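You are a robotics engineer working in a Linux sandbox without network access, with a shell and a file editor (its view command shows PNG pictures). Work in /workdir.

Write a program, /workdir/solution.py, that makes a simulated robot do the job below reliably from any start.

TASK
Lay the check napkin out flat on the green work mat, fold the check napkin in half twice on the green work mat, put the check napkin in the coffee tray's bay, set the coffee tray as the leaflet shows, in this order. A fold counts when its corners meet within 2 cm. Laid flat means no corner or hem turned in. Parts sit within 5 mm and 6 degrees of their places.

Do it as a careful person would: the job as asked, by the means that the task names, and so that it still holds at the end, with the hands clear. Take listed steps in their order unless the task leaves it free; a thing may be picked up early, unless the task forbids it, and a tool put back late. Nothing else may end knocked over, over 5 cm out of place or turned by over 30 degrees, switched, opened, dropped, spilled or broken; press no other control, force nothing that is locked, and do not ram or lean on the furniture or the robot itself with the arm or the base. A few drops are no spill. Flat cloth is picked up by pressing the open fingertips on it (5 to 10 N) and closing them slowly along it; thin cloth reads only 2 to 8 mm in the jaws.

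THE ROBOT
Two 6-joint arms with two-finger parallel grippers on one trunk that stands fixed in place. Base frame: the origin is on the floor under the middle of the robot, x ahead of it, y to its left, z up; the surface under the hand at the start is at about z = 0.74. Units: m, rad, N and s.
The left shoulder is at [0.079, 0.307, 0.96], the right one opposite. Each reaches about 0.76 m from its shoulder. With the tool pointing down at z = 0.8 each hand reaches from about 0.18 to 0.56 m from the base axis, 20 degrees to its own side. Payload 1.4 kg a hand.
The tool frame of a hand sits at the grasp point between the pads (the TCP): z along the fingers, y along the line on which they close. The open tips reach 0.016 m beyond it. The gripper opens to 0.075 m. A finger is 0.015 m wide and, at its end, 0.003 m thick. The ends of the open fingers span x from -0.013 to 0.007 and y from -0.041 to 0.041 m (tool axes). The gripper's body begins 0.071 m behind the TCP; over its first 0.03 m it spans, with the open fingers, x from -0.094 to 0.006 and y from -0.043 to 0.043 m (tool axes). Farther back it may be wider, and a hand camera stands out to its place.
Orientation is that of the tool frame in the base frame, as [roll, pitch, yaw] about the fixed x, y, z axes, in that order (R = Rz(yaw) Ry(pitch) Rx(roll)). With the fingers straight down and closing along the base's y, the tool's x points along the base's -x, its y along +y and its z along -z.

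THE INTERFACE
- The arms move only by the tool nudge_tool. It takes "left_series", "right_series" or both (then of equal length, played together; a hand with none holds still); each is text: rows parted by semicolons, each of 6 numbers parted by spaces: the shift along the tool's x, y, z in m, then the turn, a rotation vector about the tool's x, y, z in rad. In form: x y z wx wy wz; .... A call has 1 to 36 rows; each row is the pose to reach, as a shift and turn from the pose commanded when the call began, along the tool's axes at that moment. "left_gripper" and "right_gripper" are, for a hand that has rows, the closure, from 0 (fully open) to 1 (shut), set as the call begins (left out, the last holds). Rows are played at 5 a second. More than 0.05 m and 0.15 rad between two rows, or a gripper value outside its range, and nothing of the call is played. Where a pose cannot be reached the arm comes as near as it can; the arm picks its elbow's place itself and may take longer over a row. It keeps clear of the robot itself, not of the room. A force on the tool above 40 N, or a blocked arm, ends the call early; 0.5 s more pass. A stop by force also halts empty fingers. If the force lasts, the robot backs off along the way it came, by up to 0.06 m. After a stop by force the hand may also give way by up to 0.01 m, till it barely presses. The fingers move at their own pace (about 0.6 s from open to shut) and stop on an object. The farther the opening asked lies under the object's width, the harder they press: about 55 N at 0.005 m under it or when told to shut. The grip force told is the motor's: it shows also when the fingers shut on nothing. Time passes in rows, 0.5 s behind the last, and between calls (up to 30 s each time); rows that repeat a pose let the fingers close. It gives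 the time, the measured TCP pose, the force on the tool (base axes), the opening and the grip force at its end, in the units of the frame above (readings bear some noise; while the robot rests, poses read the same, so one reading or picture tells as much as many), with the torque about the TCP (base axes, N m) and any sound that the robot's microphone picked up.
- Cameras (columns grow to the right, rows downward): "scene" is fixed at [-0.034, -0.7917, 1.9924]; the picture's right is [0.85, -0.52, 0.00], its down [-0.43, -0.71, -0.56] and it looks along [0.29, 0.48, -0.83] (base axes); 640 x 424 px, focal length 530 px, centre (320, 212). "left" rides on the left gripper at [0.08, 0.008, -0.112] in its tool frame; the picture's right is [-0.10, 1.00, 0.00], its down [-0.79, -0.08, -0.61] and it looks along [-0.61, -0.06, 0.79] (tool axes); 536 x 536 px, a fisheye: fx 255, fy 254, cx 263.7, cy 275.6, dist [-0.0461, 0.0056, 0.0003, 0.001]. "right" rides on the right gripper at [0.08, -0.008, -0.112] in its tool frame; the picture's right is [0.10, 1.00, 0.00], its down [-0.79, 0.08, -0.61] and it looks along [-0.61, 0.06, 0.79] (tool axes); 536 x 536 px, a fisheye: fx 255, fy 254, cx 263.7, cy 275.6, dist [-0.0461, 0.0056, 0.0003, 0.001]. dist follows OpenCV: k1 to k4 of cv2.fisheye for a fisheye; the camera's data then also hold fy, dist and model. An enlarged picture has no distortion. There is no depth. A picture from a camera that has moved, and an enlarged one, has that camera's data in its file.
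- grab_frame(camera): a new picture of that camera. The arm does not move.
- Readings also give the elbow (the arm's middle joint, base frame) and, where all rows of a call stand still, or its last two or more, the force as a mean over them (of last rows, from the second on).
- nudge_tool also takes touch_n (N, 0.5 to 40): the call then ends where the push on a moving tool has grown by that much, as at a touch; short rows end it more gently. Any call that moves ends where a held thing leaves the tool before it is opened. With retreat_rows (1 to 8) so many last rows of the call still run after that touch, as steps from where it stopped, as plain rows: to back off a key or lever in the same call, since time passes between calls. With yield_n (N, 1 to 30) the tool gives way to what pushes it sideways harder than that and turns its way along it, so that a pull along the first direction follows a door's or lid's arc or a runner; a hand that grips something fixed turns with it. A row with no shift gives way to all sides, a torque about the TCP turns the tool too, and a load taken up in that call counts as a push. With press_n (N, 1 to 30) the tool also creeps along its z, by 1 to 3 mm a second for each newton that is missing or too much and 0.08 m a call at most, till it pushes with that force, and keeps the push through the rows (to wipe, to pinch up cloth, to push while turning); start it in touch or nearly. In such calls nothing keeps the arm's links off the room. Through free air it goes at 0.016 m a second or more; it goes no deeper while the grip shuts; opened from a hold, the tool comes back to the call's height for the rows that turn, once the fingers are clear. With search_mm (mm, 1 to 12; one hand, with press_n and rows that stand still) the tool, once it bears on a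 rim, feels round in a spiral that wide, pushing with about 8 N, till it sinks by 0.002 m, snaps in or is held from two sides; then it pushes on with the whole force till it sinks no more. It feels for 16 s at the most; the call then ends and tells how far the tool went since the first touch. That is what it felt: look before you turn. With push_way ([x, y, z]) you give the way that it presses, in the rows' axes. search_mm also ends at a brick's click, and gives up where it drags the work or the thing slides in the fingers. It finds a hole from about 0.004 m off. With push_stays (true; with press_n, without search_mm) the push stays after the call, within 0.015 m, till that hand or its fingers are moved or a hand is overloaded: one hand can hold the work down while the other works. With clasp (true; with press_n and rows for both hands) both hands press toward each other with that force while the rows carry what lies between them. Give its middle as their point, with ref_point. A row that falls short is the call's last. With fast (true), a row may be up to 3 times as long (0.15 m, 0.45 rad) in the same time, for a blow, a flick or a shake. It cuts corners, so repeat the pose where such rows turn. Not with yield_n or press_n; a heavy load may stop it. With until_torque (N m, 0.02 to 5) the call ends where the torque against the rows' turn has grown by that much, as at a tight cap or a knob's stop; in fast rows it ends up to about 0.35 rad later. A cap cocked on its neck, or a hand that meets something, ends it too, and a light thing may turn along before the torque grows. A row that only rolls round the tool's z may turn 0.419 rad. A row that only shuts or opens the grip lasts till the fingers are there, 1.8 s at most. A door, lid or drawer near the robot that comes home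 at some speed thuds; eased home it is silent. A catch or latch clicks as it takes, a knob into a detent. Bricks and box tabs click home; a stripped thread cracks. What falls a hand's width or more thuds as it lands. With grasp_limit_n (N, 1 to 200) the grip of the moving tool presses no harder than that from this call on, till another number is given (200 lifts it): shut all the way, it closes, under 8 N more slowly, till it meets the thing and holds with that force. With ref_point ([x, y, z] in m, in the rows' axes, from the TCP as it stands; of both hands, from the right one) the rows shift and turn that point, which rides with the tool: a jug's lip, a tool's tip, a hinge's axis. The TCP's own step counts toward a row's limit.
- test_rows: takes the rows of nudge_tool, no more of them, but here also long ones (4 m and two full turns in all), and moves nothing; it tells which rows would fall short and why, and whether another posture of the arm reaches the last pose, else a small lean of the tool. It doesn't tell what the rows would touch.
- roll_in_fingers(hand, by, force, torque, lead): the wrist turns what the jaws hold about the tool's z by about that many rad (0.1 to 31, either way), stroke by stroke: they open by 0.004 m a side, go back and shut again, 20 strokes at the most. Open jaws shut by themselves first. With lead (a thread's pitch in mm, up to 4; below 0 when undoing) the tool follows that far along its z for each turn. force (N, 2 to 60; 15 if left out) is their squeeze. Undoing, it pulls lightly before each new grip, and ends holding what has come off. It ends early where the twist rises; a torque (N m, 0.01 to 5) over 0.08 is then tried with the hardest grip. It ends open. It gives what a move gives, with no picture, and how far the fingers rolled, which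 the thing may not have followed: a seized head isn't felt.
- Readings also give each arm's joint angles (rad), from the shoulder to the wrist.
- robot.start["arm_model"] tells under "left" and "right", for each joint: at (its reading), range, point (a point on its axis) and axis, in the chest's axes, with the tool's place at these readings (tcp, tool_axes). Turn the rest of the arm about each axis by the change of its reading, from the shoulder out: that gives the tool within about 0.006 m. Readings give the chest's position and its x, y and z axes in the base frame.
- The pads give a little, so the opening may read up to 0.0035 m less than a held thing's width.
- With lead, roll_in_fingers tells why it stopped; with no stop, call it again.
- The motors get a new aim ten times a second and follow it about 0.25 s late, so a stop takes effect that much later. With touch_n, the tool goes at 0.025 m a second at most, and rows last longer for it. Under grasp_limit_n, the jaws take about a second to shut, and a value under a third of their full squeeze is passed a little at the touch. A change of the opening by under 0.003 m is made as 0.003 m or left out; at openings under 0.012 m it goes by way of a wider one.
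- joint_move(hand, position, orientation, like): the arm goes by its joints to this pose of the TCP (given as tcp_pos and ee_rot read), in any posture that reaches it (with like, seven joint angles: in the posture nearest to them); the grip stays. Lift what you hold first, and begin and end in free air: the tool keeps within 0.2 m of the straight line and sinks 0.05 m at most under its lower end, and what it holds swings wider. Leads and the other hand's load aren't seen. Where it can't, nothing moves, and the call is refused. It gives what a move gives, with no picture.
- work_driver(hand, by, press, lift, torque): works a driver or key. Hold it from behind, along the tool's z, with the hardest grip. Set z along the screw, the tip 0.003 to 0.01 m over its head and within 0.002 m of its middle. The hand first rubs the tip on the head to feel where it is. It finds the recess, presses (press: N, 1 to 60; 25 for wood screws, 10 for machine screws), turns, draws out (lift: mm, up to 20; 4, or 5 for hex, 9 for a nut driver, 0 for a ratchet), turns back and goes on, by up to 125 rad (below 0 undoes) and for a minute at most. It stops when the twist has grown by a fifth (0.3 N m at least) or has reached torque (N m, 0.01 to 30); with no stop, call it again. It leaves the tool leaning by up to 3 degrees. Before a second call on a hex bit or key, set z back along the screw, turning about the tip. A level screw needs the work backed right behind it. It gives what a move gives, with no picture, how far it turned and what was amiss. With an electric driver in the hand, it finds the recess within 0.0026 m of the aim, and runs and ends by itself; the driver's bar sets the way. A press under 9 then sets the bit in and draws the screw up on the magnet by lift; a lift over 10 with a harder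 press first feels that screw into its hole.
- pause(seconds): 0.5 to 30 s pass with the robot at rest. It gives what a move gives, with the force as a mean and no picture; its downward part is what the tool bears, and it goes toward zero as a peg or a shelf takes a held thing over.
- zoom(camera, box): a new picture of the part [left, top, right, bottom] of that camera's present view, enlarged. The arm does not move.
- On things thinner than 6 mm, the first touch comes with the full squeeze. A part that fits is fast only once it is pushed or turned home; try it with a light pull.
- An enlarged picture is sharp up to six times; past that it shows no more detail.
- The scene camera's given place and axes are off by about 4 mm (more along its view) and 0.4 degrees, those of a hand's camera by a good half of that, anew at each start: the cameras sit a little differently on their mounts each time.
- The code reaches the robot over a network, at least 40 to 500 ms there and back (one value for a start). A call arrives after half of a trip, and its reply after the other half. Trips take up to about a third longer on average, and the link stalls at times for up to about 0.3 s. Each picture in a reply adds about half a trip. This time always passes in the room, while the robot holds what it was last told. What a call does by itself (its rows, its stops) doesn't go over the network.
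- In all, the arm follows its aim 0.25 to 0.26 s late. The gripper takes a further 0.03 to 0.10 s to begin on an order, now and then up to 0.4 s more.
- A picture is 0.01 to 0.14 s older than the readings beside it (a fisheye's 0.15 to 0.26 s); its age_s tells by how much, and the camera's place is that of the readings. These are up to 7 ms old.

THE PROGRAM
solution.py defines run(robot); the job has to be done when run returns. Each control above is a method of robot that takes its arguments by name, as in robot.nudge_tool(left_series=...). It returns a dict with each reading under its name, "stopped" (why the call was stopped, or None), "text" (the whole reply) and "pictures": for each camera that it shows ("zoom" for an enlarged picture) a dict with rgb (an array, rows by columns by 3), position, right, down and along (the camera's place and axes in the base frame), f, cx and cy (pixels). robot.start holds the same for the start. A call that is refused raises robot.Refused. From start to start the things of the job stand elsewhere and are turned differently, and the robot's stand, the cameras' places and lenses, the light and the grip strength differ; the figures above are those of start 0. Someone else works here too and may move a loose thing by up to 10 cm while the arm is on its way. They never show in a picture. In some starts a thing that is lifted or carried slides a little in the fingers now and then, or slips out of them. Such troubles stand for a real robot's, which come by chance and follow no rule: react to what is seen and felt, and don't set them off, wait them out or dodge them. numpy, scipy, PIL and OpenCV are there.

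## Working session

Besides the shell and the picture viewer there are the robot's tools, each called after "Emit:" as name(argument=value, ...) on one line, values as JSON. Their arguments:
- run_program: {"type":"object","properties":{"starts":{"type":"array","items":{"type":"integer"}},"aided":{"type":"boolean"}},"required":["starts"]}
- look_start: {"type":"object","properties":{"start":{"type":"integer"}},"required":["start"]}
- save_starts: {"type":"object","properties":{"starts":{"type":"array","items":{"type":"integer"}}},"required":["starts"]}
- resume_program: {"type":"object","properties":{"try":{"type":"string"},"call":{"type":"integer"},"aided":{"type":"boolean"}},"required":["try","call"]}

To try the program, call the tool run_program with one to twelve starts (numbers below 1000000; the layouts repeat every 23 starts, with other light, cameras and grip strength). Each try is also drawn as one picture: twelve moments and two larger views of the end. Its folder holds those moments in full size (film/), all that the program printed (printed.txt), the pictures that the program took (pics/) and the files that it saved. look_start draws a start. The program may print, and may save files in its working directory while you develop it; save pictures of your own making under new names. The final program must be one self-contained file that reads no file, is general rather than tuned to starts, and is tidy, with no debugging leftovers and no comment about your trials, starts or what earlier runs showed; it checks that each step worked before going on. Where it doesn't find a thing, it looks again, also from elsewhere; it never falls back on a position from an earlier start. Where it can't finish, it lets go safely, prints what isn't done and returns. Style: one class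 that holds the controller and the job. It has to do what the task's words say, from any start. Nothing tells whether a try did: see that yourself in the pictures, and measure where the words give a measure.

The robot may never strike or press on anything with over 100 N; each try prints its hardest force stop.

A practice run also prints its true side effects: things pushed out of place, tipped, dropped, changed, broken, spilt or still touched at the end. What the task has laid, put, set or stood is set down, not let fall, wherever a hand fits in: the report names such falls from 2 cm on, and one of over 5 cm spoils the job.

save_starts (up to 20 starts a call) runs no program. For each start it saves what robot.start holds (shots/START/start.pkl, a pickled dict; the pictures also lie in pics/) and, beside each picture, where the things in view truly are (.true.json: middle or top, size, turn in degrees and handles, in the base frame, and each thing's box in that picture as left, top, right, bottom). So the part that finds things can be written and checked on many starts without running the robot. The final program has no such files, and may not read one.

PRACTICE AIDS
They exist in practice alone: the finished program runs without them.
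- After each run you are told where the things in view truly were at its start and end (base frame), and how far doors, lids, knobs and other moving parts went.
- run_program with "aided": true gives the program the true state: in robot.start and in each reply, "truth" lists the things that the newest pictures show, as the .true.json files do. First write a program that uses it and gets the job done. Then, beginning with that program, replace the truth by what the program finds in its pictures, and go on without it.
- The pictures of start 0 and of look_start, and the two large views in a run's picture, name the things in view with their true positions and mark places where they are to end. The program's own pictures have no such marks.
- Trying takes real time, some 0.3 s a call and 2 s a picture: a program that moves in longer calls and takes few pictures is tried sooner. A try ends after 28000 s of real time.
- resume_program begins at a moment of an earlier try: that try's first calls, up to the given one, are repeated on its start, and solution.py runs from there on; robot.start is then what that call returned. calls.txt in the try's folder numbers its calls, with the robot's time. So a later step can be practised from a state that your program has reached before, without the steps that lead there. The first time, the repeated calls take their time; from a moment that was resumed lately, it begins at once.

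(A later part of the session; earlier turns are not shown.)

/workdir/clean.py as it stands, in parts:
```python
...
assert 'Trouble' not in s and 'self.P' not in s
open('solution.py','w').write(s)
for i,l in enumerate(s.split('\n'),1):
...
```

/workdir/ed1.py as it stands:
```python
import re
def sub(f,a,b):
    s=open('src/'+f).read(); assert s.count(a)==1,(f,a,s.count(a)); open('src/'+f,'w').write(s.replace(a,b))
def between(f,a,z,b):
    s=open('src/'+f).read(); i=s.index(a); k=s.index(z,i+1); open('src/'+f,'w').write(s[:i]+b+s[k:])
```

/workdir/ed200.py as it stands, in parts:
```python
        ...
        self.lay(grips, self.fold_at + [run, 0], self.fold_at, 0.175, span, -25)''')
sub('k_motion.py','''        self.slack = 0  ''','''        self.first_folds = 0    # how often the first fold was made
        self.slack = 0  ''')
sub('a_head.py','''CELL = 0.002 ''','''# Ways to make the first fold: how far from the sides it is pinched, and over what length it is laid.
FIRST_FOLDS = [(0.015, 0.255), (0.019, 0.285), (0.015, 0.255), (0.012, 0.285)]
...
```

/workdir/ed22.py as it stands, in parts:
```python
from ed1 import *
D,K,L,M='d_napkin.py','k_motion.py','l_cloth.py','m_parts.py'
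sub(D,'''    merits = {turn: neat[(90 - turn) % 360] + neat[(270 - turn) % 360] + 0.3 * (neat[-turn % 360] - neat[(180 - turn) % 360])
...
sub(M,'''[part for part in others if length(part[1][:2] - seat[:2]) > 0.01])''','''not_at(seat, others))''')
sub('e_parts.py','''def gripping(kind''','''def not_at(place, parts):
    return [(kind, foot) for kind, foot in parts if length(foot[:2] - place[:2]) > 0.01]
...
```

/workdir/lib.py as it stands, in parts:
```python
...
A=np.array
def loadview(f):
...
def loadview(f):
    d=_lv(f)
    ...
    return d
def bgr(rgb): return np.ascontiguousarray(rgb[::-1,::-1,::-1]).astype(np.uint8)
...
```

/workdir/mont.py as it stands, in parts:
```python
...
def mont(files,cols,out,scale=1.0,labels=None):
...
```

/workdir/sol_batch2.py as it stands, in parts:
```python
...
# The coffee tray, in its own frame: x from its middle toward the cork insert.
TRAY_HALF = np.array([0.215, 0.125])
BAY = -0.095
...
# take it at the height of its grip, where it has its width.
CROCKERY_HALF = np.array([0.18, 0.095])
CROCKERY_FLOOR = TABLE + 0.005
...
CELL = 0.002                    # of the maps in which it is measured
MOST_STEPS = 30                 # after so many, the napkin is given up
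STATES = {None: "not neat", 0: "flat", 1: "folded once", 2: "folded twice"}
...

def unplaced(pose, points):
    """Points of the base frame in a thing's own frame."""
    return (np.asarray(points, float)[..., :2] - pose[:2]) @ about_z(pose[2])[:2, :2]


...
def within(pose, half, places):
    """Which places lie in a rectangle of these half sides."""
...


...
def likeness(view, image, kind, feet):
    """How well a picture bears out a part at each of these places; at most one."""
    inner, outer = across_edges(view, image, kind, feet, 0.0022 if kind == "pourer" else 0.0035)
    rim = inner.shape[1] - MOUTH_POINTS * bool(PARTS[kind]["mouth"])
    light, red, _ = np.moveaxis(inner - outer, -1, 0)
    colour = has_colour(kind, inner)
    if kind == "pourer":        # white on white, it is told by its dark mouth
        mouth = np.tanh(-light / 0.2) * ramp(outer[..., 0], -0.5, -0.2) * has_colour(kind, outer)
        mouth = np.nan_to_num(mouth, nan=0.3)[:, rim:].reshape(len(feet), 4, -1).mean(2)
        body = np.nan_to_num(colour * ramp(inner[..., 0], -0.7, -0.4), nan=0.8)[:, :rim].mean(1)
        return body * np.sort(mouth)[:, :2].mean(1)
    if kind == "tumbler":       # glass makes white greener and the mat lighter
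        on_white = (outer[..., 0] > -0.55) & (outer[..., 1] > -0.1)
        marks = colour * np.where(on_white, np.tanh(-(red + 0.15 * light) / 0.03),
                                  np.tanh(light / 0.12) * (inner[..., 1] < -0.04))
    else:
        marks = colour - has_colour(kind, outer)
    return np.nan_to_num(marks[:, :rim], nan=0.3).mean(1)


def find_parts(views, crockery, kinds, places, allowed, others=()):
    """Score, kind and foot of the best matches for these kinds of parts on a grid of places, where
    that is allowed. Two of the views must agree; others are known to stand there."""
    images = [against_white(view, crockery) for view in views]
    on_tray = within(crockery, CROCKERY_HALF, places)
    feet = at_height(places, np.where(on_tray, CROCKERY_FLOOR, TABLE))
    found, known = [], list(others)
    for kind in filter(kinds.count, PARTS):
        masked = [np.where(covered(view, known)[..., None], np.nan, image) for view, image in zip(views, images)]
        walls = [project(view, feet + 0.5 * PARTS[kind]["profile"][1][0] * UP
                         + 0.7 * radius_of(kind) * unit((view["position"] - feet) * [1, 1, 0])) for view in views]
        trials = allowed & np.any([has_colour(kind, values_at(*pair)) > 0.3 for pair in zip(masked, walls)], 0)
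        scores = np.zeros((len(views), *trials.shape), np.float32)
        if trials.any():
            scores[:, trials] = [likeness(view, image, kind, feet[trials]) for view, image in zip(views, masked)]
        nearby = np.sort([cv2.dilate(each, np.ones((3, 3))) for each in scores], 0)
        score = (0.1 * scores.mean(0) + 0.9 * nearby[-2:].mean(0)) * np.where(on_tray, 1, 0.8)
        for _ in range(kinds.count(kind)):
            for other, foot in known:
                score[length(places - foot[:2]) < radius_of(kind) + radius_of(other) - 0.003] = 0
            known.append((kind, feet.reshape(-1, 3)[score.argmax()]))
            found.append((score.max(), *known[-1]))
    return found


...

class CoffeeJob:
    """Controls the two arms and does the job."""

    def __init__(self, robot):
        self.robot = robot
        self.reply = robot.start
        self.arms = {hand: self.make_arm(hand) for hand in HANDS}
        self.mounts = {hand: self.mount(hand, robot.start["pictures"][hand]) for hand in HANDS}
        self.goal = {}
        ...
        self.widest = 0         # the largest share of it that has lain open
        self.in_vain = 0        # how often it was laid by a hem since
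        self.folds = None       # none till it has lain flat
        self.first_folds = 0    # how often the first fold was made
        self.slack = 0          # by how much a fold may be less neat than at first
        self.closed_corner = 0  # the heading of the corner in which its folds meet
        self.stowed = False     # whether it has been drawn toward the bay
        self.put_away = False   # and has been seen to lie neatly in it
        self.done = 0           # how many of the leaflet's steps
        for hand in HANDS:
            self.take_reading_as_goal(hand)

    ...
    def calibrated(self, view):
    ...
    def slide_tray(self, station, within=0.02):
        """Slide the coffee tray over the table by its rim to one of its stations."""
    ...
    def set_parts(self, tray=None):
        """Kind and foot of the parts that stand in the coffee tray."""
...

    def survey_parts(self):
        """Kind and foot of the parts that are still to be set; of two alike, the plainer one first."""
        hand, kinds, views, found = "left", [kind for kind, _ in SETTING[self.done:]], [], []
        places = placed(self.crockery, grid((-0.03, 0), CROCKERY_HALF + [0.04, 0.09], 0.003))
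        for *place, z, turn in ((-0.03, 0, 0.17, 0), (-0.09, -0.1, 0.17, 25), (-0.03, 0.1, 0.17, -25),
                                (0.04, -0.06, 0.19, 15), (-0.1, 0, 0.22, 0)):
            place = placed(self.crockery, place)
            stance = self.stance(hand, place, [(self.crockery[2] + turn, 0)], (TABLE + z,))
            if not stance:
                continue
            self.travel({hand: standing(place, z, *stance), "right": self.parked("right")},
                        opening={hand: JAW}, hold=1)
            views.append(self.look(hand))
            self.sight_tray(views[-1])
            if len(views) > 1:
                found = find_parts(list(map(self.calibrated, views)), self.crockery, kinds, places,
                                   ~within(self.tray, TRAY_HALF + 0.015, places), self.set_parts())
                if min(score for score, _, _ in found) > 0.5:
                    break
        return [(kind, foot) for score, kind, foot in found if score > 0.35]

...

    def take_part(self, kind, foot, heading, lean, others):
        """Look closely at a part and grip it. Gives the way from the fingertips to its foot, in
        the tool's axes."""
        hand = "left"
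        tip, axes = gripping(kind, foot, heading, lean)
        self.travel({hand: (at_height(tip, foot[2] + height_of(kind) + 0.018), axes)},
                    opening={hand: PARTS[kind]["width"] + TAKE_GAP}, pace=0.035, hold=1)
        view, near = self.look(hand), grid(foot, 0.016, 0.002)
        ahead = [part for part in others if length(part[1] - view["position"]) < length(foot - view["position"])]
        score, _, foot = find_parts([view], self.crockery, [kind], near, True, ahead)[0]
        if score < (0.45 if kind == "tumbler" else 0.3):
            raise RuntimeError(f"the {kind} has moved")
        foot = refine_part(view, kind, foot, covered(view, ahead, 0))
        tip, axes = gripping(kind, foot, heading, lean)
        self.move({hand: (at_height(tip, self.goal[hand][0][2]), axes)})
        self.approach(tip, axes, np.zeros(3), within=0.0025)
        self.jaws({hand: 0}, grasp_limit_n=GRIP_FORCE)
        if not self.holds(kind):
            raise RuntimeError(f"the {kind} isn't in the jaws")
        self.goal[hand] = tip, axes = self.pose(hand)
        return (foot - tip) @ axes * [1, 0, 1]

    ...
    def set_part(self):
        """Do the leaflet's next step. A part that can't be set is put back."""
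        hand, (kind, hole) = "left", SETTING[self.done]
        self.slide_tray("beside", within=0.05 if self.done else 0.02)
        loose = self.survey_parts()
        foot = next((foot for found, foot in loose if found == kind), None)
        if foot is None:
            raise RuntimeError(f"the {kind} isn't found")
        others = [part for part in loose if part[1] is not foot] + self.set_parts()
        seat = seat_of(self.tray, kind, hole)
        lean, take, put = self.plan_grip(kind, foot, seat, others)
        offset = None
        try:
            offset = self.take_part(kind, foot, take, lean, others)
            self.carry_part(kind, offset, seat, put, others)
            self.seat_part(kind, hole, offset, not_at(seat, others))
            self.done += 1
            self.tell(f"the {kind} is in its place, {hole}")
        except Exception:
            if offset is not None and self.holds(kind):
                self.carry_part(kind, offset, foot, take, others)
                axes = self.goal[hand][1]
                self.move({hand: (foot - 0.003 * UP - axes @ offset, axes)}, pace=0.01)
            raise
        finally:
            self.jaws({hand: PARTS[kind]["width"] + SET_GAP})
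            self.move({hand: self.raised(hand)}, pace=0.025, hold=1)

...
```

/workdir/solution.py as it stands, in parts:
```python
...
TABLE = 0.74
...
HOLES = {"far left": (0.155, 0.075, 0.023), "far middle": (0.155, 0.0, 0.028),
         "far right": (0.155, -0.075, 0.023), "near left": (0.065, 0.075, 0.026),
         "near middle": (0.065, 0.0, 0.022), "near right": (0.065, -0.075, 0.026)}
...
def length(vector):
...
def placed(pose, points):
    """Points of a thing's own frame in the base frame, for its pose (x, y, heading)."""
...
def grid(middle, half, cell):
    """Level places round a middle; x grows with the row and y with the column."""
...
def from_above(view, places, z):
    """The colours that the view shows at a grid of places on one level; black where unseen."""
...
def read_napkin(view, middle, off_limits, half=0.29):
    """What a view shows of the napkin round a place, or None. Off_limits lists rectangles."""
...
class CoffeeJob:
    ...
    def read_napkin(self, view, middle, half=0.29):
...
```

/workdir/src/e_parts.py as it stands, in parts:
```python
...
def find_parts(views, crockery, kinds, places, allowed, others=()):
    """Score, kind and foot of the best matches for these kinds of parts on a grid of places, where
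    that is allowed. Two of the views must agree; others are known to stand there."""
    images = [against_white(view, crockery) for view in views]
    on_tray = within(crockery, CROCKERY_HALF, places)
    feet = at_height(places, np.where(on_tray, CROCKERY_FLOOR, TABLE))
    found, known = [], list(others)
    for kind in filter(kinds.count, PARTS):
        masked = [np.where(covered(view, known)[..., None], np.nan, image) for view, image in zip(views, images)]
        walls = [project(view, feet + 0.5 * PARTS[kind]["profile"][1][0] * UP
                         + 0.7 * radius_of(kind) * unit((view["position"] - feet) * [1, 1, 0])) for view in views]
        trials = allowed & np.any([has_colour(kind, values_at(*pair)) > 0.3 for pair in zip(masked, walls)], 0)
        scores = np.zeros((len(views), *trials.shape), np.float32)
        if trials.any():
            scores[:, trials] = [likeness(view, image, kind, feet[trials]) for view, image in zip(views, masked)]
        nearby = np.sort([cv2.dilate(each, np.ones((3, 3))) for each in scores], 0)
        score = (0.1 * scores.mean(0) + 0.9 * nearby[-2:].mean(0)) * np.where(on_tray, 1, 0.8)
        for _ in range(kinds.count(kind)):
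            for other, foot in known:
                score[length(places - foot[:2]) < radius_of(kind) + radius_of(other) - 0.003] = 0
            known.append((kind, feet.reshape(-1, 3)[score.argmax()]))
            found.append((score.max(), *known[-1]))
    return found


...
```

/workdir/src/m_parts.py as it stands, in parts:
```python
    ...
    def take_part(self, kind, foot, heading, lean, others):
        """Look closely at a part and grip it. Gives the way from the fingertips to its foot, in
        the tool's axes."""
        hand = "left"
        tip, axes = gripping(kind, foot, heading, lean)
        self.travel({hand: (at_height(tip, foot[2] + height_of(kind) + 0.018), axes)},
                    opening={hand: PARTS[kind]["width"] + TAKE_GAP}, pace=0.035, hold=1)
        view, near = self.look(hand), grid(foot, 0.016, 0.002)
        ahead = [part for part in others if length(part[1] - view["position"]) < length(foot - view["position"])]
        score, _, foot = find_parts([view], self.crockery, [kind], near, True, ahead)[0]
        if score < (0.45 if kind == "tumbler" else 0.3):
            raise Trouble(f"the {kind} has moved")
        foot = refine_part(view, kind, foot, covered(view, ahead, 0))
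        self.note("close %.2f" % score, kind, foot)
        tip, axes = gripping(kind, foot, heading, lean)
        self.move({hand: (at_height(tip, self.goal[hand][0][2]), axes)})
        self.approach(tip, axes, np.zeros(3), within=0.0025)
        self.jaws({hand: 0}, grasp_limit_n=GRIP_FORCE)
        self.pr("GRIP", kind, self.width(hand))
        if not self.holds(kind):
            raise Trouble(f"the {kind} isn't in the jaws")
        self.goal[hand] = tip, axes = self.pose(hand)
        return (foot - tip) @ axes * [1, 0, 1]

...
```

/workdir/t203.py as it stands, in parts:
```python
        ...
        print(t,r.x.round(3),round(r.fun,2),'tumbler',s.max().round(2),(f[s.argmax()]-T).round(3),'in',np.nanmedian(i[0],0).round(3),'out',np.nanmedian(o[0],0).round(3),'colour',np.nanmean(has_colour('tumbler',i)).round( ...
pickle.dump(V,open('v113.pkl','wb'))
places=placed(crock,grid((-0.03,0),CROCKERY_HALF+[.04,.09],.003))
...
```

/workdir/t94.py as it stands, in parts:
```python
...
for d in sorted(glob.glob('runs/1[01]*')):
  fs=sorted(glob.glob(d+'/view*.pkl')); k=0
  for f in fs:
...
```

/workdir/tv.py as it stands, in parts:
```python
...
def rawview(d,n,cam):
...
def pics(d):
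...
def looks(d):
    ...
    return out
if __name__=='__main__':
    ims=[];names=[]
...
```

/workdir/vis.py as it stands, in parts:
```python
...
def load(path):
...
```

View /workdir/v/a.png

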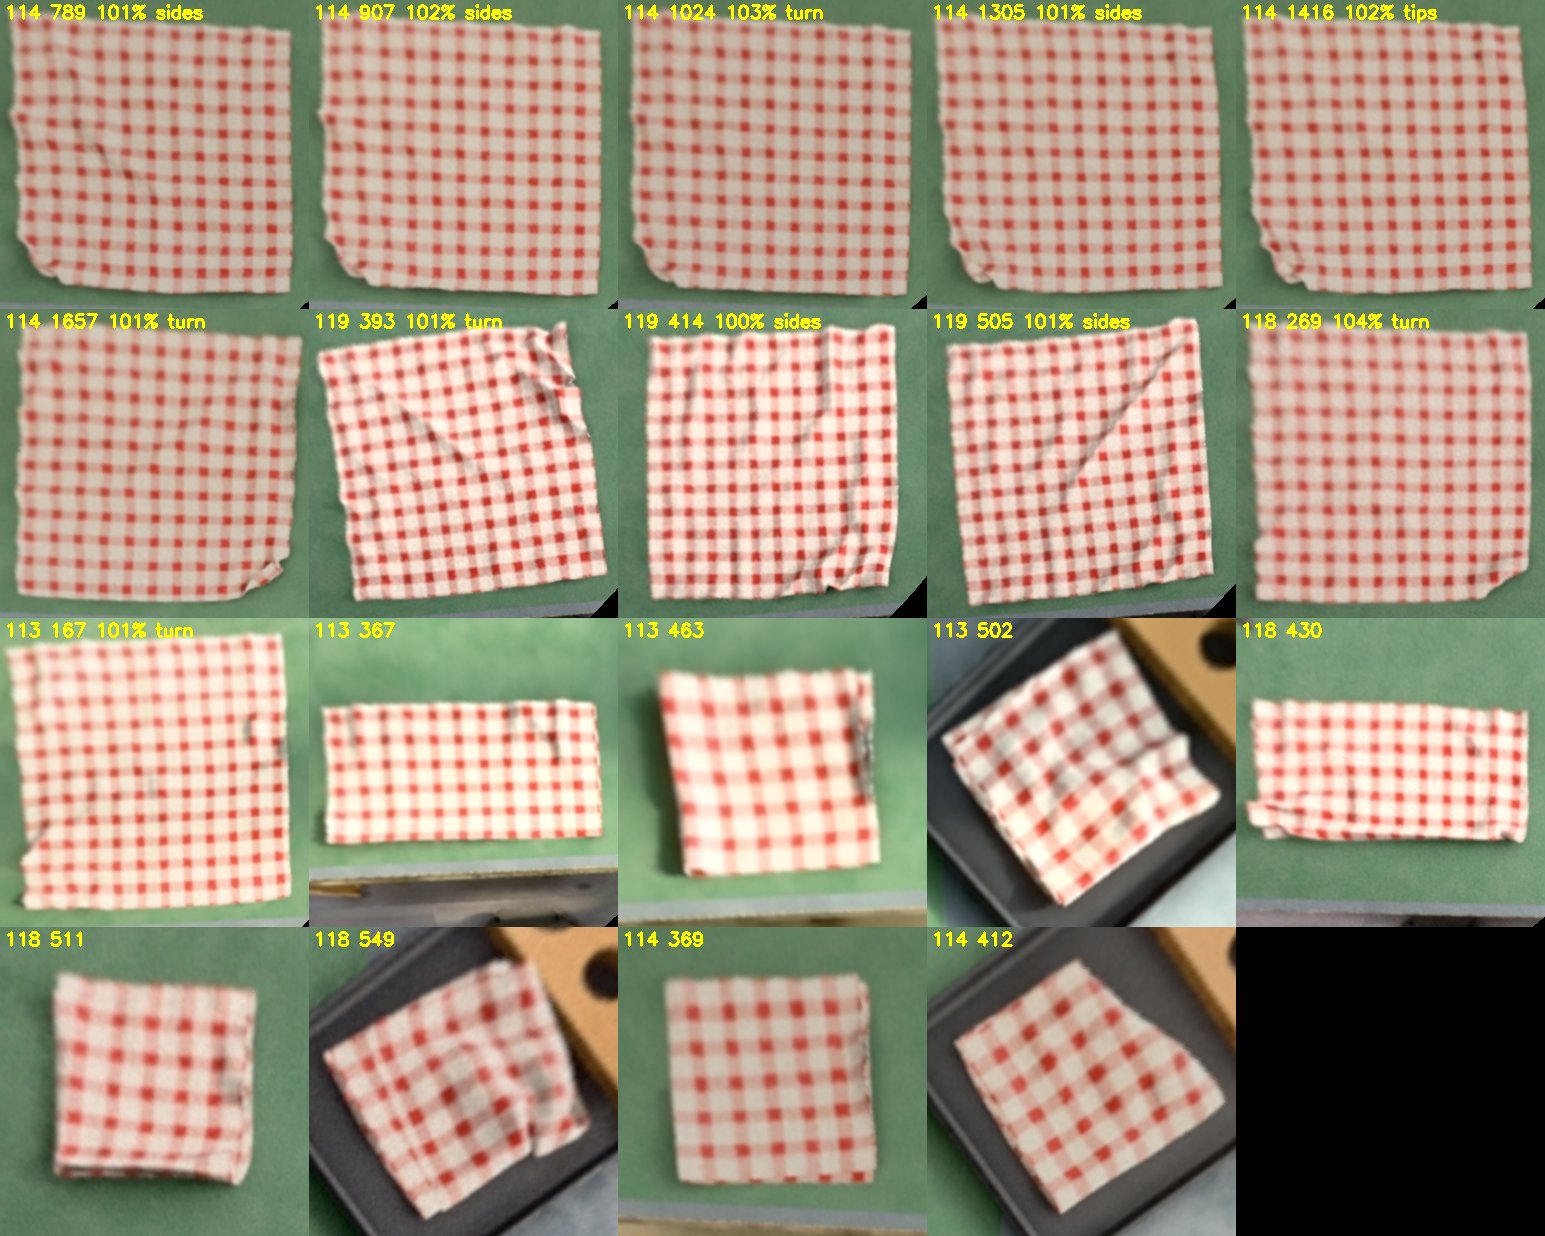

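```bash
cd /workdir; cat > ed202.py <<'EOF'
from ed1 import *
sub('e_parts.py','def find_parts(views, crockery, kinds, places, allowed, others=()):','def find_parts(views, crockery, kinds, places, allowed, others=(), off_tray=0.8):')
sub('e_parts.py','''    that is allowed. Two of the views must agree; others are known to stand there."""''','''    that is allowed. Two of the views must agree; others are known to stand there. A match beside
    the crockery tray counts for less."""''')
sub('e_parts.py','np.where(on_tray, 1, 0.8)','np.where(on_tray, 1, off_tray)')
sub('e_parts.py','(red + 0.15 * light) / 0.03)','(red + 0.15 * light) / 0.018)')
sub('m_parts.py','''places), self.set_parts())
''','''places), self.set_parts(),
                                   off_tray=0.5 if self.misled else 0.8)
''')
sub('m_parts.py','''        self.slide_tray("beside", within=0.05 if self.done else 0.02)
        loose = self.survey_parts()
        foot = next((foot for found, foot in loose if found == kind), None)
''','''        self.slide_tray("beside", within=0.05 if self.done else 0.02)
        loose = self.survey_parts()
        foot = next((foot for found, foot in loose if found == kind), None)
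        self.misled = foot is not None and not within(self.crockery, CROCKERY_HALF, foot[:2])
''')
sub('m_parts.py','''            self.done += 1
''','''            self.done, self.misled = self.done + 1, False
''')
sub('m_parts.py','tries=5','tries=7')
sub('k_motion.py','''        self.done = 0  ''','''        self.misled = False     # whether a part was last sought in vain beside the crockery tray
        self.done = 0  ''')
sub('a_head.py','MOST_STEPS = 30 ','MOST_STEPS = 10 ')
EOF
python3 ed202.py && python3 clean.py; grep -n "^def within" -A4 solution.py; grep -n "^def unplaced" -A4 solution.py
cat > t204.py <<'EOF'
import glob,pickle,sys,os
from multiprocessing import Pool
from lib import loadview,A
import numpy as np
M={}
for k,f in (('old','sol_batch2.py'),('new','solution.py')): M[k]={}; exec(open(f).read(),M[k])
def one(d):
    out=[]
    for sf in (d+'/state_p1.pkl',):
        S=pickle.load(open(sf,'rb')); V=[]
        for f in sorted(glob.glob(d+'/view*.pkl')):
            r=pickle.load(open(f,'rb'))
            if r['by'] in('survey_parts','take_part'): V.append((r['by'],f))
        groups=[[]]
        for b,f in V:
            groups[-1].append(f)
            if b=='take_part': groups.append([])
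        for gi,g in enumerate(groups[:2]):
            if len(g)<3: continue
            line=d[5:]+' %d'%gi
            for k,m in M.items():
                j=m['CoffeeJob'].__new__(m['CoffeeJob']); j.__dict__.update(S); j.done=gi
                vs=[j.calibrated(loadview(f)) for f in g]
                places=m['placed'](j.crockery,m['grid']((-0.03,0),m['CROCKERY_HALF']+[.04,.09],.003))
                fo=m['find_parts'](vs[:-1][-2:],j.crockery,[x for x,_ in m['SETTING'][gi:]],places,~m['within'](j.tray,m['TRAY_HALF']+.015,places),j.set_parts())
                T=[x for x in fo if x[1]=='tumbler']
                c=m['find_parts'](vs[-1:],j.crockery,['tumbler'],m['grid'](vs[-1]['hand'][0],.03,.003),True)[0]
                line+=' | %s '%k+' '.join('%.2f(%d,%d)'%(s,*(1000*m['unplaced'](j.crockery,f[:2]))) for s,_,f in T)+' close %.2f'%c[0]
            out.append(line)
    return out
if __name__=='__main__':
    D=sorted((os.path.dirname(f) for f in glob.glob('runs/*/state_p1.pkl')),key=lambda d:-int(d[5:].split('_')[0]))[:12]
    def safe(d):
        try: return one(d)
        except Exception as e: return [d+repr(e)]
    for o in Pool(os.cpu_count()).imap(safe,D): print('\n'.join(o),flush=True)
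    V=pickle.load(open('v113.pkl','rb')); m=M['new']; crock=A([.476,.466,3.]); places=m['placed'](crock,m['grid']((-0.03,0),m['CROCKERY_HALF']+[.04,.09],.003))
    for o in (.8,.5): print('113',o,[(round(float(s),2),f.round(3)) for s,kk,f in m['find_parts'](V,crock,['tumbler','pot','lid','beaker','beaker','pourer'],places,True,off_tray=o) if kk=='tumbler'])
    print(m['within'](crock,m['CROCKERY_HALF'],A([.5,.5])),m['within'](crock,m['CROCKERY_HALF'],A([.5,.7])))
EOF
timeout 70 python3 t204.py
```

```text
unused top []
unused members ['__init__']
unknown members set()
2161 lines
450:def within(pose, half, places):
451-    """Which places lie in a rectangle of these half sides."""
452-    return (np.abs(unplaced(pose, places)) < half).all(-1)
453-
454-
129:def unplaced(pose, points):
130-    """Points of the base frame in a thing's own frame."""
131-    return (np.asarray(points, float)[..., :2] - pose[:2]) @ about_z(pose[2])[:2, :2]
132-
133-
112_start61 0 | old 0.60(45,38) 0.57(132,-47) close 0.26 | new 0.64(45,38) 0.60(132,-47) close 0.30
112_start61 1 | old 0.57(132,-47) close 0.95 | new 0.62(98,36) close 0.98
112_start66 0 | old 0.61(45,41) 0.59(131,-44) close 0.25 | new 0.64(45,41) 0.62(132,-42) close 0.28
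112_start66 1 | old 0.61(105,53) close 0.87 | new 0.64(105,53) close 0.90
112_start68 0 | old 0.63(18,60) 0.53(117,-21) close 0.59 | new 0.71(18,60) 0.63(117,-21) close 0.66
112_start68 1 | old 0.62(104,-24) close 0.76 | new 0.71(104,-24) close 0.85
112_start67 0 | old 0.60(126,-36) 0.57(38,47) close 0.93 | new 0.64(126,-36) 0.60(38,47) close 0.95
112_start67 1 | old 0.57(36,47) close 0.31 | new 0.59(36,47) close 0.33
112_start64 0 | old 0.68(44,33) 0.56(129,-53) close 0.93 | new 0.73(48,33) 0.59(129,-53) close 0.99
112_start64 1 | old 0.53(129,-53) close 0.83 | new 0.57(129,-53) close 0.90
112_start69 0 | old 0.65(35,35) 0.57(119,-51) close 0.82 | new 0.68(35,35) 0.60(119,-51) close 0.89
112_start69 1 | old 0.52(126,-51) close 0.64 | new 0.56(126,-51) close 0.70
112_start60 0 | old 0.67(42,38) 0.60(132,-44) close 0.95 | new 0.71(42,38) 0.62(132,-42) close 0.98
112_start60 1 | old 0.61(132,-42) close 0.96 | new 0.63(132,-42) close 0.99
112_start65 0 | old 0.66(117,-44) 0.64(30,39) close 0.95 | new 0.69(117,-44) 0.67(26,36) close 0.98
112_start65 1 | old 0.63(27,38) close 0.84 | new 0.66(27,38) close 0.93
110_start54 0 | old 0.60(42,42) 0.60(126,-45) close 0.92 | new 0.63(39,39) 0.62(126,-45) close 0.98
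110_start54 1 | old 0.59(126,-45) close 0.92 | new 0.62(126,-45) close 0.93
110_start51 0 | old 0.60(47,36) 0.56(134,-51) close 0.81 | new 0.64(47,36) 0.59(131,-50) close 0.87
110_start51 1 | old 0.54(132,-48) close 0.91 | new 0.58(132,-48) close 0.93
096_start26 0 | old 0.62(119,-48) 0.61(32,36) close 0.85 | new 0.65(119,-48) 0.65(32,36) close 0.88
096_start26 1 | old 0.64(32,36) close 0.83 | new 0.69(32,36) close 0.93
096_start29 0 | old 0.64(113,-44) 0.63(26,35) close 0.85 | new 0.67(116,-44) 0.67(26,35) close 0.88
096_start29 1 | old 0.53(23,35) close 0.69 | new 0.56(23,35) close 0.77
113 0.8 [(0.5, array([0.299, 0.469, 0.745]))]
113 0.5 [(0.5, array([0.299, 0.469, 0.745]))]
True False
```

```bash
cd /workdir; cat > ed203.py <<'EOF'
from ed1 import *
sub('e_parts.py','np.where(on_tray, 1, off_tray)','weights')
sub('e_parts.py','''    found, known = [], list(others)
''','''    weights = np.select([within(crockery, CROCKERY_HALF + margin, places) for margin in (-0.016, 0.012)],
                        [1, 0.7 * off_tray], off_tray)
    found, known = [], list(others)
''')
sub('e_parts.py','''A match beside
    the crockery tray counts for less."""''','''A match beside
    the crockery tray counts for less, and one on its rim for less still."""''')
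sub('m_parts.py','not within(self.crockery, CROCKERY_HALF, foot[:2])','not within(self.crockery, CROCKERY_HALF - 0.016, foot[:2])')
EOF
python3 ed203.py && python3 clean.py; sed -i 's/\[:12\]/[:6]/' t204.py; timeout 60 python3 t204.py; grep -n "def survey_parts" -A24 solution.py | tail -9;  grep -n "def set_part(" -A12 solution.py; grep -n "misled" solution.py
```

```text
unused top []
unused members ['__init__']
unknown members set()
2163 lines
112_start61 0 | old 0.60(45,38) 0.57(132,-47) close 0.26 | new 0.64(45,38) 0.60(132,-47) close 0.30
112_start61 1 | old 0.57(132,-47) close 0.95 | new 0.62(98,36) close 0.98
112_start66 0 | old 0.61(45,41) 0.59(131,-44) close 0.25 | new 0.64(45,41) 0.62(132,-42) close 0.28
112_start66 1 | old 0.61(105,53) close 0.87 | new 0.64(105,53) close 0.90
112_start68 0 | old 0.63(18,60) 0.53(117,-21) close 0.59 | new 0.71(18,60) 0.63(117,-21) close 0.66
112_start68 1 | old 0.62(104,-24) close 0.76 | new 0.71(104,-24) close 0.85
112_start67 0 | old 0.60(126,-36) 0.57(38,47) close 0.93 | new 0.64(126,-36) 0.60(38,47) close 0.95
112_start67 1 | old 0.57(36,47) close 0.31 | new 0.59(36,47) close 0.33
112_start64 0 | old 0.68(44,33) 0.56(129,-53) close 0.93 | new 0.73(48,33) 0.59(129,-53) close 0.99
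112_start64 1 | old 0.53(129,-53) close 0.83 | new 0.57(129,-53) close 0.90
112_start69 0 | old 0.65(35,35) 0.57(119,-51) close 0.82 | new 0.68(35,35) 0.60(119,-51) close 0.89
112_start69 1 | old 0.52(126,-51) close 0.64 | new 0.56(126,-51) close 0.70
113 0.8 [(0.42, array([0.516, 0.51 , 0.745]))]
113 0.5 [(0.42, array([0.516, 0.51 , 0.745]))]
True False
1962-                                   ~within(self.tray, TRAY_HALF + 0.015, places), self.set_parts(),
1963-                                   off_tray=0.5 if self.misled else 0.8)
1964-                if min(score for score, _, _ in found) > 0.5:
1965-                    break
1966-        return [(kind, foot) for score, kind, foot in found if score > 0.35]
1967-
1968-    def carried(self, offset):
1969-        """Where a point is that rides with the left hand."""
1970-        tip, axes = self.pose("left")
2100:    def set_part(self):
2101-        """Do the leaflet's next step. A part that can't be set is put back."""
2102-        hand, (kind, hole) = "left", SETTING[self.done]
2103-        self.slide_tray("beside", within=0.05 if self.done else 0.02)
2104-        loose = self.survey_parts()
2105-        foot = next((foot for found, foot in loose if found == kind), None)
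2106-        self.misled = foot is not None and not within(self.crockery, CROCKERY_HALF - 0.016, foot[:2])
2107-        if foot is None:
2108-            raise RuntimeError(f"the {kind} isn't found")
2109-        others = [part for part in loose if part[1] is not foot] + self.set_parts()
2110-        seat = seat_of(self.tray, kind, hole)
2111-        lean, take, put = self.plan_grip(kind, foot, seat, others)
2112-        offset = None
923:        self.misled = False     # whether a part was last sought in vain beside the crockery tray
1963:                                   off_tray=0.5 if self.misled else 0.8)
2106:        self.misled = foot is not None and not within(self.crockery, CROCKERY_HALF - 0.016, foot[:2])
2117:            self.done, self.misled = self.done + 1, False
```

```bash
cd /workdir; cp solution.py sol_batch3.py; sed 's/^MOST_STEPS = 10 /MOST_STEPS = 45 /' solution.py > sol_final.py; diff sol_batch3.py sol_final.py; python3 -m py_compile sol_final.py
```

```text
80c80
< MOST_STEPS = 10                 # after so many, the napkin is given up
---
> MOST_STEPS = 45                 # after so many, the napkin is given up
```

Emit:
run_program(starts=[124,125,126,127,128])

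```text
start 124: the program ran to its end; ended at 547 s after 366 calls; force stops 0; side effects: none; picture: runs/120_start124/film.png
truly, at the start (base frame, m): check napkin middle [0.48, 0.036, 0.765], its own corners [[0.516, 0.164, 0.743], [0.489, 0.046, 0.74], [0.371, -0.043, 0.748], [0.525, 0.027, 0.747]], 21% lying open; coffee tray's bay top [0.446, -0.169, 0.746], turned -106.0 degrees; coffee tray middle [0.537, -0.196, 0.75], turned -106.0 degrees; blue coffee beaker middle [0.365, 0.445, 0.771], turned -99.0 degrees; blue coffee beaker middle [0.435, 0.348, 0.771], turned -99.0 degrees; cream pourer middle [0.519, 0.334, 0.778], turned -99.0 degrees; small tumbler middle [0.533, 0.418, 0.782], turned -99.0 degrees; small tumbler middle [0.603, 0.32, 0.782], turned -99.0 degrees; yellow sugar pot middle [0.449, 0.432, 0.77], turned -99.0 degrees; sugar pot lid middle [0.351, 0.362, 0.759], turned -99.0 degrees; crockery tray middle [0.484, 0.383, 0.746], turned -99.0 degrees
truly, at the end (base frame, m): check napkin middle [0.318, 0.032, 0.756], its own corners [[0.338, 0.144, 0.758], [0.394, -0.001, 0.747], [0.401, -0.007, 0.745], [0.345, 0.091, 0.767]], 18% lying open; green work mat top [0.52, 0.05, 0.74], turned 0.0 degrees; coffee tray's bay top [0.443, -0.168, 0.746], turned -106.0 degrees; coffee tray middle [0.535, -0.195, 0.75], turned -106.0 degrees; blue coffee beaker middle [0.365, 0.445, 0.771], turned -99.0 degrees; blue coffee beaker middle [0.435, 0.348, 0.771], turned -99.0 degrees; cream pourer middle [0.519, 0.334, 0.778], turned -99.0 degrees; small tumbler middle [0.533, 0.418, 0.782], turned -99.0 degrees; small tumbler middle [0.603, 0.32, 0.782], turned -99.0 degrees; yellow sugar pot middle [0.449, 0.432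, 0.77], turned -99.0 degrees; sugar pot lid middle [0.351, 0.362, 0.759], turned -99.0 degrees; crockery tray middle [0.484, 0.383, 0.746], turned -99.0 degrees
64 s: the napkin lies 23% open, not neat
108 s: spreading step done: tips
112 s: the napkin lies 58% open, not neat
162 s: spreading step done: hem
167 s: the napkin lies 102% open, not neat
181 s: spreading step done: turn
188 s: the napkin lies 98% open, not neat
222 s: spreading step done: sides
228 s: the napkin lies 65% open, not neat
276 s: spreading step done: hem
281 s: the napkin lies 102% open, flat
330 s: the napkin lies 51% open, folded once
406 s: the top half overhangs the bottom one
410 s: the napkin lies 27% open, not neat
448 s: spreading step done: tips
453 s: the napkin lies 30% open, not neat
486 s: spreading step done: tips
490 s: the napkin lies 26% open, not neat
502 s: a step failed: the napkin has moved
515 s: a step failed: the napkin doesn't come out neat
Not done: fold the napkin and put it in the bay; set the coffee tray

start 125: the program ran to its end; ended at 599 s after 362 calls; force stops 0; side effects: none; picture: runs/120_start125/film.png
truly, at the start (base frame, m): check napkin middle [0.531, 0.085, 0.763], its own corners [[0.57, 0.213, 0.743], [0.539, 0.096, 0.74], [0.422, -0.01, 0.741], [0.577, 0.076, 0.751]], 20% lying open; coffee tray's bay top [0.458, -0.276, 0.746], turned -84.0 degrees; coffee tray middle [0.552, -0.266, 0.75], turned -84.0 degrees; blue coffee beaker middle [0.413, 0.469, 0.771], turned -95.0 degrees; blue coffee beaker middle [0.49, 0.377, 0.771], turned -95.0 degrees; cream pourer middle [0.575, 0.37, 0.778], turned -95.0 degrees; small tumbler middle [0.582, 0.455, 0.782], turned -95.0 degrees; small tumbler middle [0.659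, 0.363, 0.782], turned -95.0 degrees; yellow sugar pot middle [0.497, 0.462, 0.77], turned -95.0 degrees; sugar pot lid middle [0.405, 0.385, 0.759], turned -95.0 degrees; crockery tray middle [0.536, 0.416, 0.746], turned -95.0 degrees
truly, at the end (base frame, m): check napkin middle [0.443, 0.011, 0.75], its own corners [[0.338, -0.154, 0.741], [0.571, 0.023, 0.741], [0.35, 0.205, 0.749], [0.576, -0.003, 0.742]], 37% lying open; green work mat top [0.57, 0.1, 0.74], turned 0.0 degrees; coffee tray's bay top [0.458, -0.276, 0.746], turned -84.0 degrees; coffee tray middle [0.553, -0.265, 0.75], turned -84.0 degrees; blue coffee beaker middle [0.413, 0.469, 0.771], turned -95.0 degrees; blue coffee beaker middle [0.49, 0.377, 0.771], turned -95.0 degrees; cream pourer middle [0.575, 0.37, 0.778], turned -95.0 degrees; small tumbler middle [0.582, 0.455, 0.782], turned -95.0 degrees; small tumbler middle [0.659, 0.363, 0.782], turned -95.0 degrees; yellow sugar pot middle [0.497, 0.462, 0.77], turned -95.0 degrees; sugar pot lid middle [0.405, 0.385, 0.759], turned -95.0 degrees; crockery tray middle [0.536, 0.416, 0.746], turned -95.0 degrees
63 s: the napkin lies 22% open, not neat
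107 s: spreading step done: tips
112 s: the napkin lies 61% open, not neat
162 s: spreading step done: hem
167 s: the napkin lies 102% open, flat
219 s: the napkin lies 52% open, folded once
327 s: the napkin lies 25% open, not neat
351 s: spreading step done: fetch
355 s: the napkin lies 30% open, not neat
396 s: spreading step done: tips
402 s: the napkin lies 37% open, not neat
437 s: spreading step done: tips
442 s: the napkin lies 33% open, not neat
482 s: spreading step done: tips
489 s: the napkin lies 34% open, not neat
527 s: spreading step done: tips
533 s: the napkin lies 37% open, not neat
553 s: a step failed: a pinch came up empty
565 s: a step failed: the napkin doesn't come out neat
Not done: fold the napkin and put it in the bay; set the coffee tray

start 126: the program ran to its end; ended at 678 s after 435 calls; force stops 0; side effects: none; picture: runs/120_start126/film.png
truly, at the start (base frame, m): check napkin middle [0.481, 0.135, 0.763], its own corners [[0.52, 0.263, 0.743], [0.489, 0.146, 0.74], [0.372, 0.04, 0.741], [0.527, 0.126, 0.751]], 20% lying open; coffee tray's bay top [0.445, -0.223, 0.746], turned -86.0 degrees; coffee tray middle [0.539, -0.217, 0.75], turned -86.0 degrees; blue coffee beaker middle [0.324, 0.537, 0.771], turned -85.0 degrees; blue coffee beaker middle [0.417, 0.46, 0.771], turned -85.0 degrees; cream pourer middle [0.501, 0.468, 0.778], turned -85.0 degrees; small tumbler middle [0.494, 0.552, 0.782], turned -85.0 degrees; small tumbler middle [0.586, 0.475, 0.782], turned -85.0 degrees; yellow sugar pot middle [0.409, 0.544, 0.77], turned -85.0 degrees; sugar pot lid middle [0.332, 0.452, 0.759], turned -85.0 degrees; crockery tray middle [0.455, 0.506, 0.746], turned -85.0 degrees
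truly, at the end (base frame, m): check napkin middle [0.443, -0.233, 0.749], its own corners [[0.368, -0.156, 0.75], [0.369, -0.148, 0.749], [0.362, -0.151, 0.747], [0.356, -0.162, 0.747]], 26% lying open; green work mat top [0.52, 0.15, 0.74], turned 0.0 degrees; coffee tray's bay top [0.448, -0.227, 0.746], turned -86.0 degrees; coffee tray middle [0.542, -0.221, 0.75], turned -86.0 degrees; blue coffee beaker middle [0.612, -0.292, 0.772], turned 122.0 degrees; blue coffee beaker middle [0.602, -0.142, 0.772], turned 131.0 degrees; cream pourer middle [0.607, -0.216, 0.779], turned 159.0 degrees; small tumbler middle [0.692, -0.136, 0.783], turned 140.0 degrees; small tumbler middle [0.701, -0.287, 0.783], turned 156.0 degrees; yellow sugar pot middle [0.698, -0.211, 0.771], turned 140.0 degrees; sugar pot lid middle [0.697, -0.21, 0.803], turned 133.0 degrees; crockery tray middle [0.455, 0.506, 0.746], turned -85.0 degrees
52 s: the napkin lies 22% open, not neat
91 s: spreading step done: tips
95 s: the napkin lies 57% open, not neat
140 s: spreading step done: hem
145 s: the napkin lies 102% open, flat
182 s: the napkin lies 51% open, folded once
254 s: the napkin lies 26% open, folded twice
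289 s: the napkin lies neatly in the bay
368 s: the tumbler is in its place, far right
407 s: the tumbler is in its place, far left
446 s: the pot is in its place, far middle
489 s: the lid is in its place, far middle
528 s: the beaker is in its place, near right
573 s: the beaker is in its place, near left
614 s: the pourer is in its place, near middle
The job is done.

start 127: the program ran to its end; ended at 783 s after 478 calls; force stops 0; side effects: none; picture: runs/120_start127/film.png
truly, at the start (base frame, m): check napkin middle [0.377, 0.035, 0.762], its own corners [[0.417, 0.16, 0.743], [0.388, 0.046, 0.74], [0.271, -0.059, 0.743], [0.425, 0.03, 0.768]], 21% lying open; coffee tray's bay top [0.32, -0.197, 0.746], turned -89.0 degrees; coffee tray middle [0.415, -0.196, 0.75], turned -89.0 degrees; blue coffee beaker middle [0.261, 0.419, 0.771], turned -89.0 degrees; blue coffee beaker middle [0.347, 0.335, 0.771], turned -89.0 degrees; cream pourer middle [0.432, 0.337, 0.778], turned -89.0 degrees; small tumbler middle [0.431, 0.422, 0.782], turned -89.0 degrees; small tumbler middle [0.517, 0.338, 0.782], turned -89.0 degrees; yellow sugar pot middle [0.346, 0.42, 0.77], turned -89.0 degrees; sugar pot lid middle [0.262, 0.334, 0.759], turned -89.0 degrees; crockery tray middle [0.389, 0.379, 0.746], turned -89.0 degrees
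truly, at the end (base frame, m): check napkin middle [0.327, -0.199, 0.753], its own corners [[0.264, -0.112, 0.749], [0.267, -0.105, 0.747], [0.262, -0.107, 0.747], [0.263, -0.119, 0.747]], 25% lying open; green work mat top [0.42, 0.05, 0.74], turned 0.0 degrees; coffee tray's bay top [0.332, -0.2, 0.746], turned -91.0 degrees; coffee tray middle [0.427, -0.203, 0.75], turned -91.0 degrees; blue coffee beaker middle [0.49, -0.279, 0.772], turned 97.0 degrees; blue coffee beaker middle [0.494, -0.128, 0.772], turned 108.0 degrees; cream pourer middle [0.492, -0.204, 0.779], turned 178.0 degrees; small tumbler middle [0.58, -0.282, 0.783], turned 143.0 degrees; small tumbler middle [0.584, -0.131, 0.783], turned 105.0 degrees; yellow sugar pot middle [0.582, -0.206, 0.771], turned 146.0 degrees; sugar pot lid middle [0.581, -0.206, 0.803], turned -152.0 degrees; crockery tray middle [0.389, 0.379, 0.746], turned -89.0 degrees
58 s: the napkin lies 22% open, not neat
105 s: spreading step done: tips
110 s: the napkin lies 56% open, not neat
160 s: spreading step done: hem
164 s: the napkin lies 100% open, flat
225 s: the napkin lies 52% open, folded once
308 s: the napkin lies 27% open, folded twice
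346 s: the napkin lies neatly in the bay
432 s: the tumbler is in its place, far right
477 s: the tumbler is in its place, far left
528 s: the pot is in its place, far middle
573 s: the lid is in its place, far middle
623 s: the beaker is in its place, near right
667 s: the beaker is in its place, near left
713 s: the pourer is in its place, near middle
The job is done.

start 128: the program ran to its end; ended at 773 s after 487 calls; force stops 0; side effects: none; picture: runs/120_start128/film.png
truly, at the start (base frame, m): check napkin middle [0.481, 0.085, 0.763], its own corners [[0.52, 0.213, 0.743], [0.489, 0.096, 0.74], [0.372, -0.01, 0.741], [0.527, 0.076, 0.751]], 20% lying open; coffee tray's bay top [0.503, -0.204, 0.746], turned -75.0 degrees; coffee tray middle [0.595, -0.18, 0.75], turned -75.0 degrees; blue coffee beaker middle [0.335, 0.416, 0.771], turned -77.0 degrees; blue coffee beaker middle [0.437, 0.352, 0.771], turned -77.0 degrees; cream pourer middle [0.52, 0.37, 0.778], turned -77.0 degrees; small tumbler middle [0.501, 0.453, 0.782], turned -77.0 degrees; small tumbler middle [0.603, 0.389, 0.782], turned -77.0 degrees; yellow sugar pot middle [0.418, 0.435, 0.77], turned -77.0 degrees; sugar pot lid middle [0.354, 0.333, 0.759], turned -77.0 degrees; crockery tray middle [0.469, 0.402, 0.746], turned -77.0 degrees
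truly, at the end (base frame, m): check napkin middle [0.504, -0.205, 0.749], its own corners [[0.408, -0.151, 0.75], [0.407, -0.147, 0.749], [0.403, -0.148, 0.747], [0.406, -0.154, 0.747]], 26% lying open; green work mat top [0.52, 0.1, 0.74], turned 0.0 degrees; coffee tray's bay top [0.501, -0.201, 0.746], turned -74.0 degrees; coffee tray middle [0.593, -0.175, 0.75], turned -74.0 degrees; blue coffee beaker middle [0.676, -0.228, 0.772], turned 159.0 degrees; blue coffee beaker middle [0.634, -0.084, 0.772], turned 176.0 degrees; cream pourer middle [0.654, -0.156, 0.779], turned -172.0 degrees; small tumbler middle [0.762, -0.204, 0.783], turned 174.0 degrees; small tumbler middle [0.72, -0.059, 0.783], turned 165.0 degrees; yellow sugar pot middle [0.741, -0.131, 0.771], turned 94.0 degrees; sugar pot lid middle [0.741, -0.131, 0.803], turned -176.0 degrees; crockery tray middle [0.469, 0.402, 0.746], turned -77.0 degrees
62 s: the napkin lies 21% open, not neat
99 s: spreading step done: tips
104 s: the napkin lies 60% open, not neat
149 s: spreading step done: hem
154 s: the napkin lies 101% open, flat
217 s: the napkin lies 52% open, folded once
291 s: the napkin lies 26% open, folded twice
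327 s: the napkin lies neatly in the bay
409 s: the tumbler is in its place, far right
450 s: the tumbler is in its place, far left
484 s: a step failed: stopped in row 5 (left hand): the held thing left the tool; the commanded pose is now the measured one
528 s: the pot is in its place, far middle
575 s: the lid is in its place, far middle
620 s: the beaker is in its place, near right
664 s: the beaker is in its place, near left
704 s: the pourer is in its place, near middle
The job is done.
```

```bash
cd /workdir; grep -h "^MOST_STEPS" runs/120_start12*/solution.py; cp sol_final.py solution.py; grep -n "^MOST_STEPS" solution.py
```

```text
MOST_STEPS = 10                 # after so many, the napkin is given up
MOST_STEPS = 10                 # after so many, the napkin is given up
MOST_STEPS = 10                 # after so many, the napkin is given up
MOST_STEPS = 10                 # after so many, the napkin is given up
MOST_STEPS = 10                 # after so many, the napkin is given up
80:MOST_STEPS = 45                 # after so many, the napkin is given up
```

```bash
cd /workdir; cat > t205.py <<'EOF'
from tv import *
exec(open('solution.py').read())
E={119:([[0.404,-0.119,0.758],[0.404,-0.111,0.747],[0.406,-0.11,0.748],[0.403,-0.117,0.758]],(.556,-.214,-92),[(.618,-.291),(.623,-.141),(.621,-.216),(.709,-.293),(.713,-.145),(.712,-.219),(.712,-.218)]),
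120:([[0.326,-0.059,0.747],[0.337,-0.062,0.751],[0.335,-0.056,0.75],[0.328,-0.065,0.748]],(.52,-.119,-80),[(.597,-.181),(.571,-.033),(.583,-.107),(.685,-.165),(.659,-.017),(.672,-.091),(.672,-.09)]),
121:([[0.446,-0.284,0.75],[0.447,-0.278,0.748],[0.447,-0.278,0.747],[0.442,-0.286,0.747]],(.568,-.403,-104),[(.612,-.492),(.65,-.346),(.631,-.419),(.737,-.368),(.7,-.513),(.718,-.441),(.719,-.441)]),
122:([[0.38,0.022,0.751],[0.381,0.026,0.749],[0.375,0.022,0.748],[0.375,0.02,0.747]],(.549,-.047,-86),[(.618,-.117),(.609,.033),(.614,-.043),(.709,-.111),(.699,.039),(.704,-.036),(.704,-.036)]),
123:([[0.429,-0.129,0.752],[0.429,-0.124,0.749],[0.431,-0.118,0.747],[0.432,-0.128,0.747]],(.616,-.184,-85),[(.687,-.252),(.674,-.102),(.68,-.177),(.763,-.095),(.776,-.244),(.769,-.169),(.768,-.169)]),
126:([[0.368,-0.156,0.75],[0.369,-0.148,0.749],[0.362,-0.151,0.747],[0.356,-0.162,0.747]],(.542,-.221,-86),[(.612,-.292),(.602,-.142),(.607,-.216),(.692,-.136),(.701,-.287),(.698,-.211),(.697,-.21)]),
127:([[0.264,-0.112,0.749],[0.267,-0.105,0.747],[0.262,-0.107,0.747],[0.263,-0.119,0.747]],(.427,-.203,-91),[(.49,-.279),(.494,-.128),(.492,-.204),(.58,-.282),(.584,-.131),(.582,-.206),(.581,-.206)]),
128:([[0.408,-0.151,0.75],[0.407,-0.147,0.749],[0.403,-0.148,0.747],[0.406,-0.154,0.747]],(.593,-.175,-74),[(.676,-.228),(.634,-.084),(.654,-.156),(.762,-.204),(.72,-.059),(.741,-.131),(.741,-.131)])}
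for s,(C,T,P) in E.items():
    C=A(C); T=A(T)+[0,0,90]; H=A([placed(T,h[:2]) for h in HOLES.values()])
    print(s,'corners %.0f mm'%(1000*length(C[:,None]-C).max()),'parts %.1f mm'%(1000*length(A(P)[:,None]-H).min(1).max()))
ims=[];names=[]
for a,ts in (('124',(330,406,410)),('125',(219,327))):
    d='runs/120_start'+a; P=pics(d)
    for T in ts:
        t,n,c=min(P,key=lambda p:abs(p[0]-T)); v=rawview(d,n,c)
        nap=read_napkin(v,A([.43,-.08]),[],0.29) or {'middle':A([.43,-.12])}
        ims.append(bgr(from_above(v,grid(nap['middle'],.19,.19/154),TABLE))); names.append('%s %d'%(a,t))
for a in ('126','127','128'):
    d='runs/120_start'+a; t=looks(d)[-1][0]+35; t,n,c=min(pics(d),key=lambda p:abs(p[0]-t)); v=rawview(d,n,c)
    ims.append(bgr(from_above(v,grid(A([.41,-.46]),.19,.19/154),TABLE))); names.append('%s bay'%a)
mont(ims,5,'v/a.png',1,names)
EOF
python3 t205.py; grep -n "open(\|import \|pickle\|self.pr(" solution.py; python3 -c "import solution; print(solution.run, solution.MOST_STEPS)"
```

```text
119 corners 14 mm parts 1.8 mm
120 corners 12 mm parts 2.2 mm
121 corners 9 mm parts 1.1 mm
122 corners 9 mm parts 1.1 mm
123 corners 12 mm parts 2.8 mm
126 corners 19 mm parts 2.2 mm
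127 corners 15 mm parts 1.5 mm
128 corners 7 mm parts 1.8 mm
6:from itertools import permutations, product
8:import cv2
9:import numpy as np
10:from scipy.ndimage import binary_fill_holes, map_coordinates
11:from scipy.optimize import least_squares
12:from scipy.spatial.transform import Rotation
<function run at 0x7f872abe04a0> 45
```

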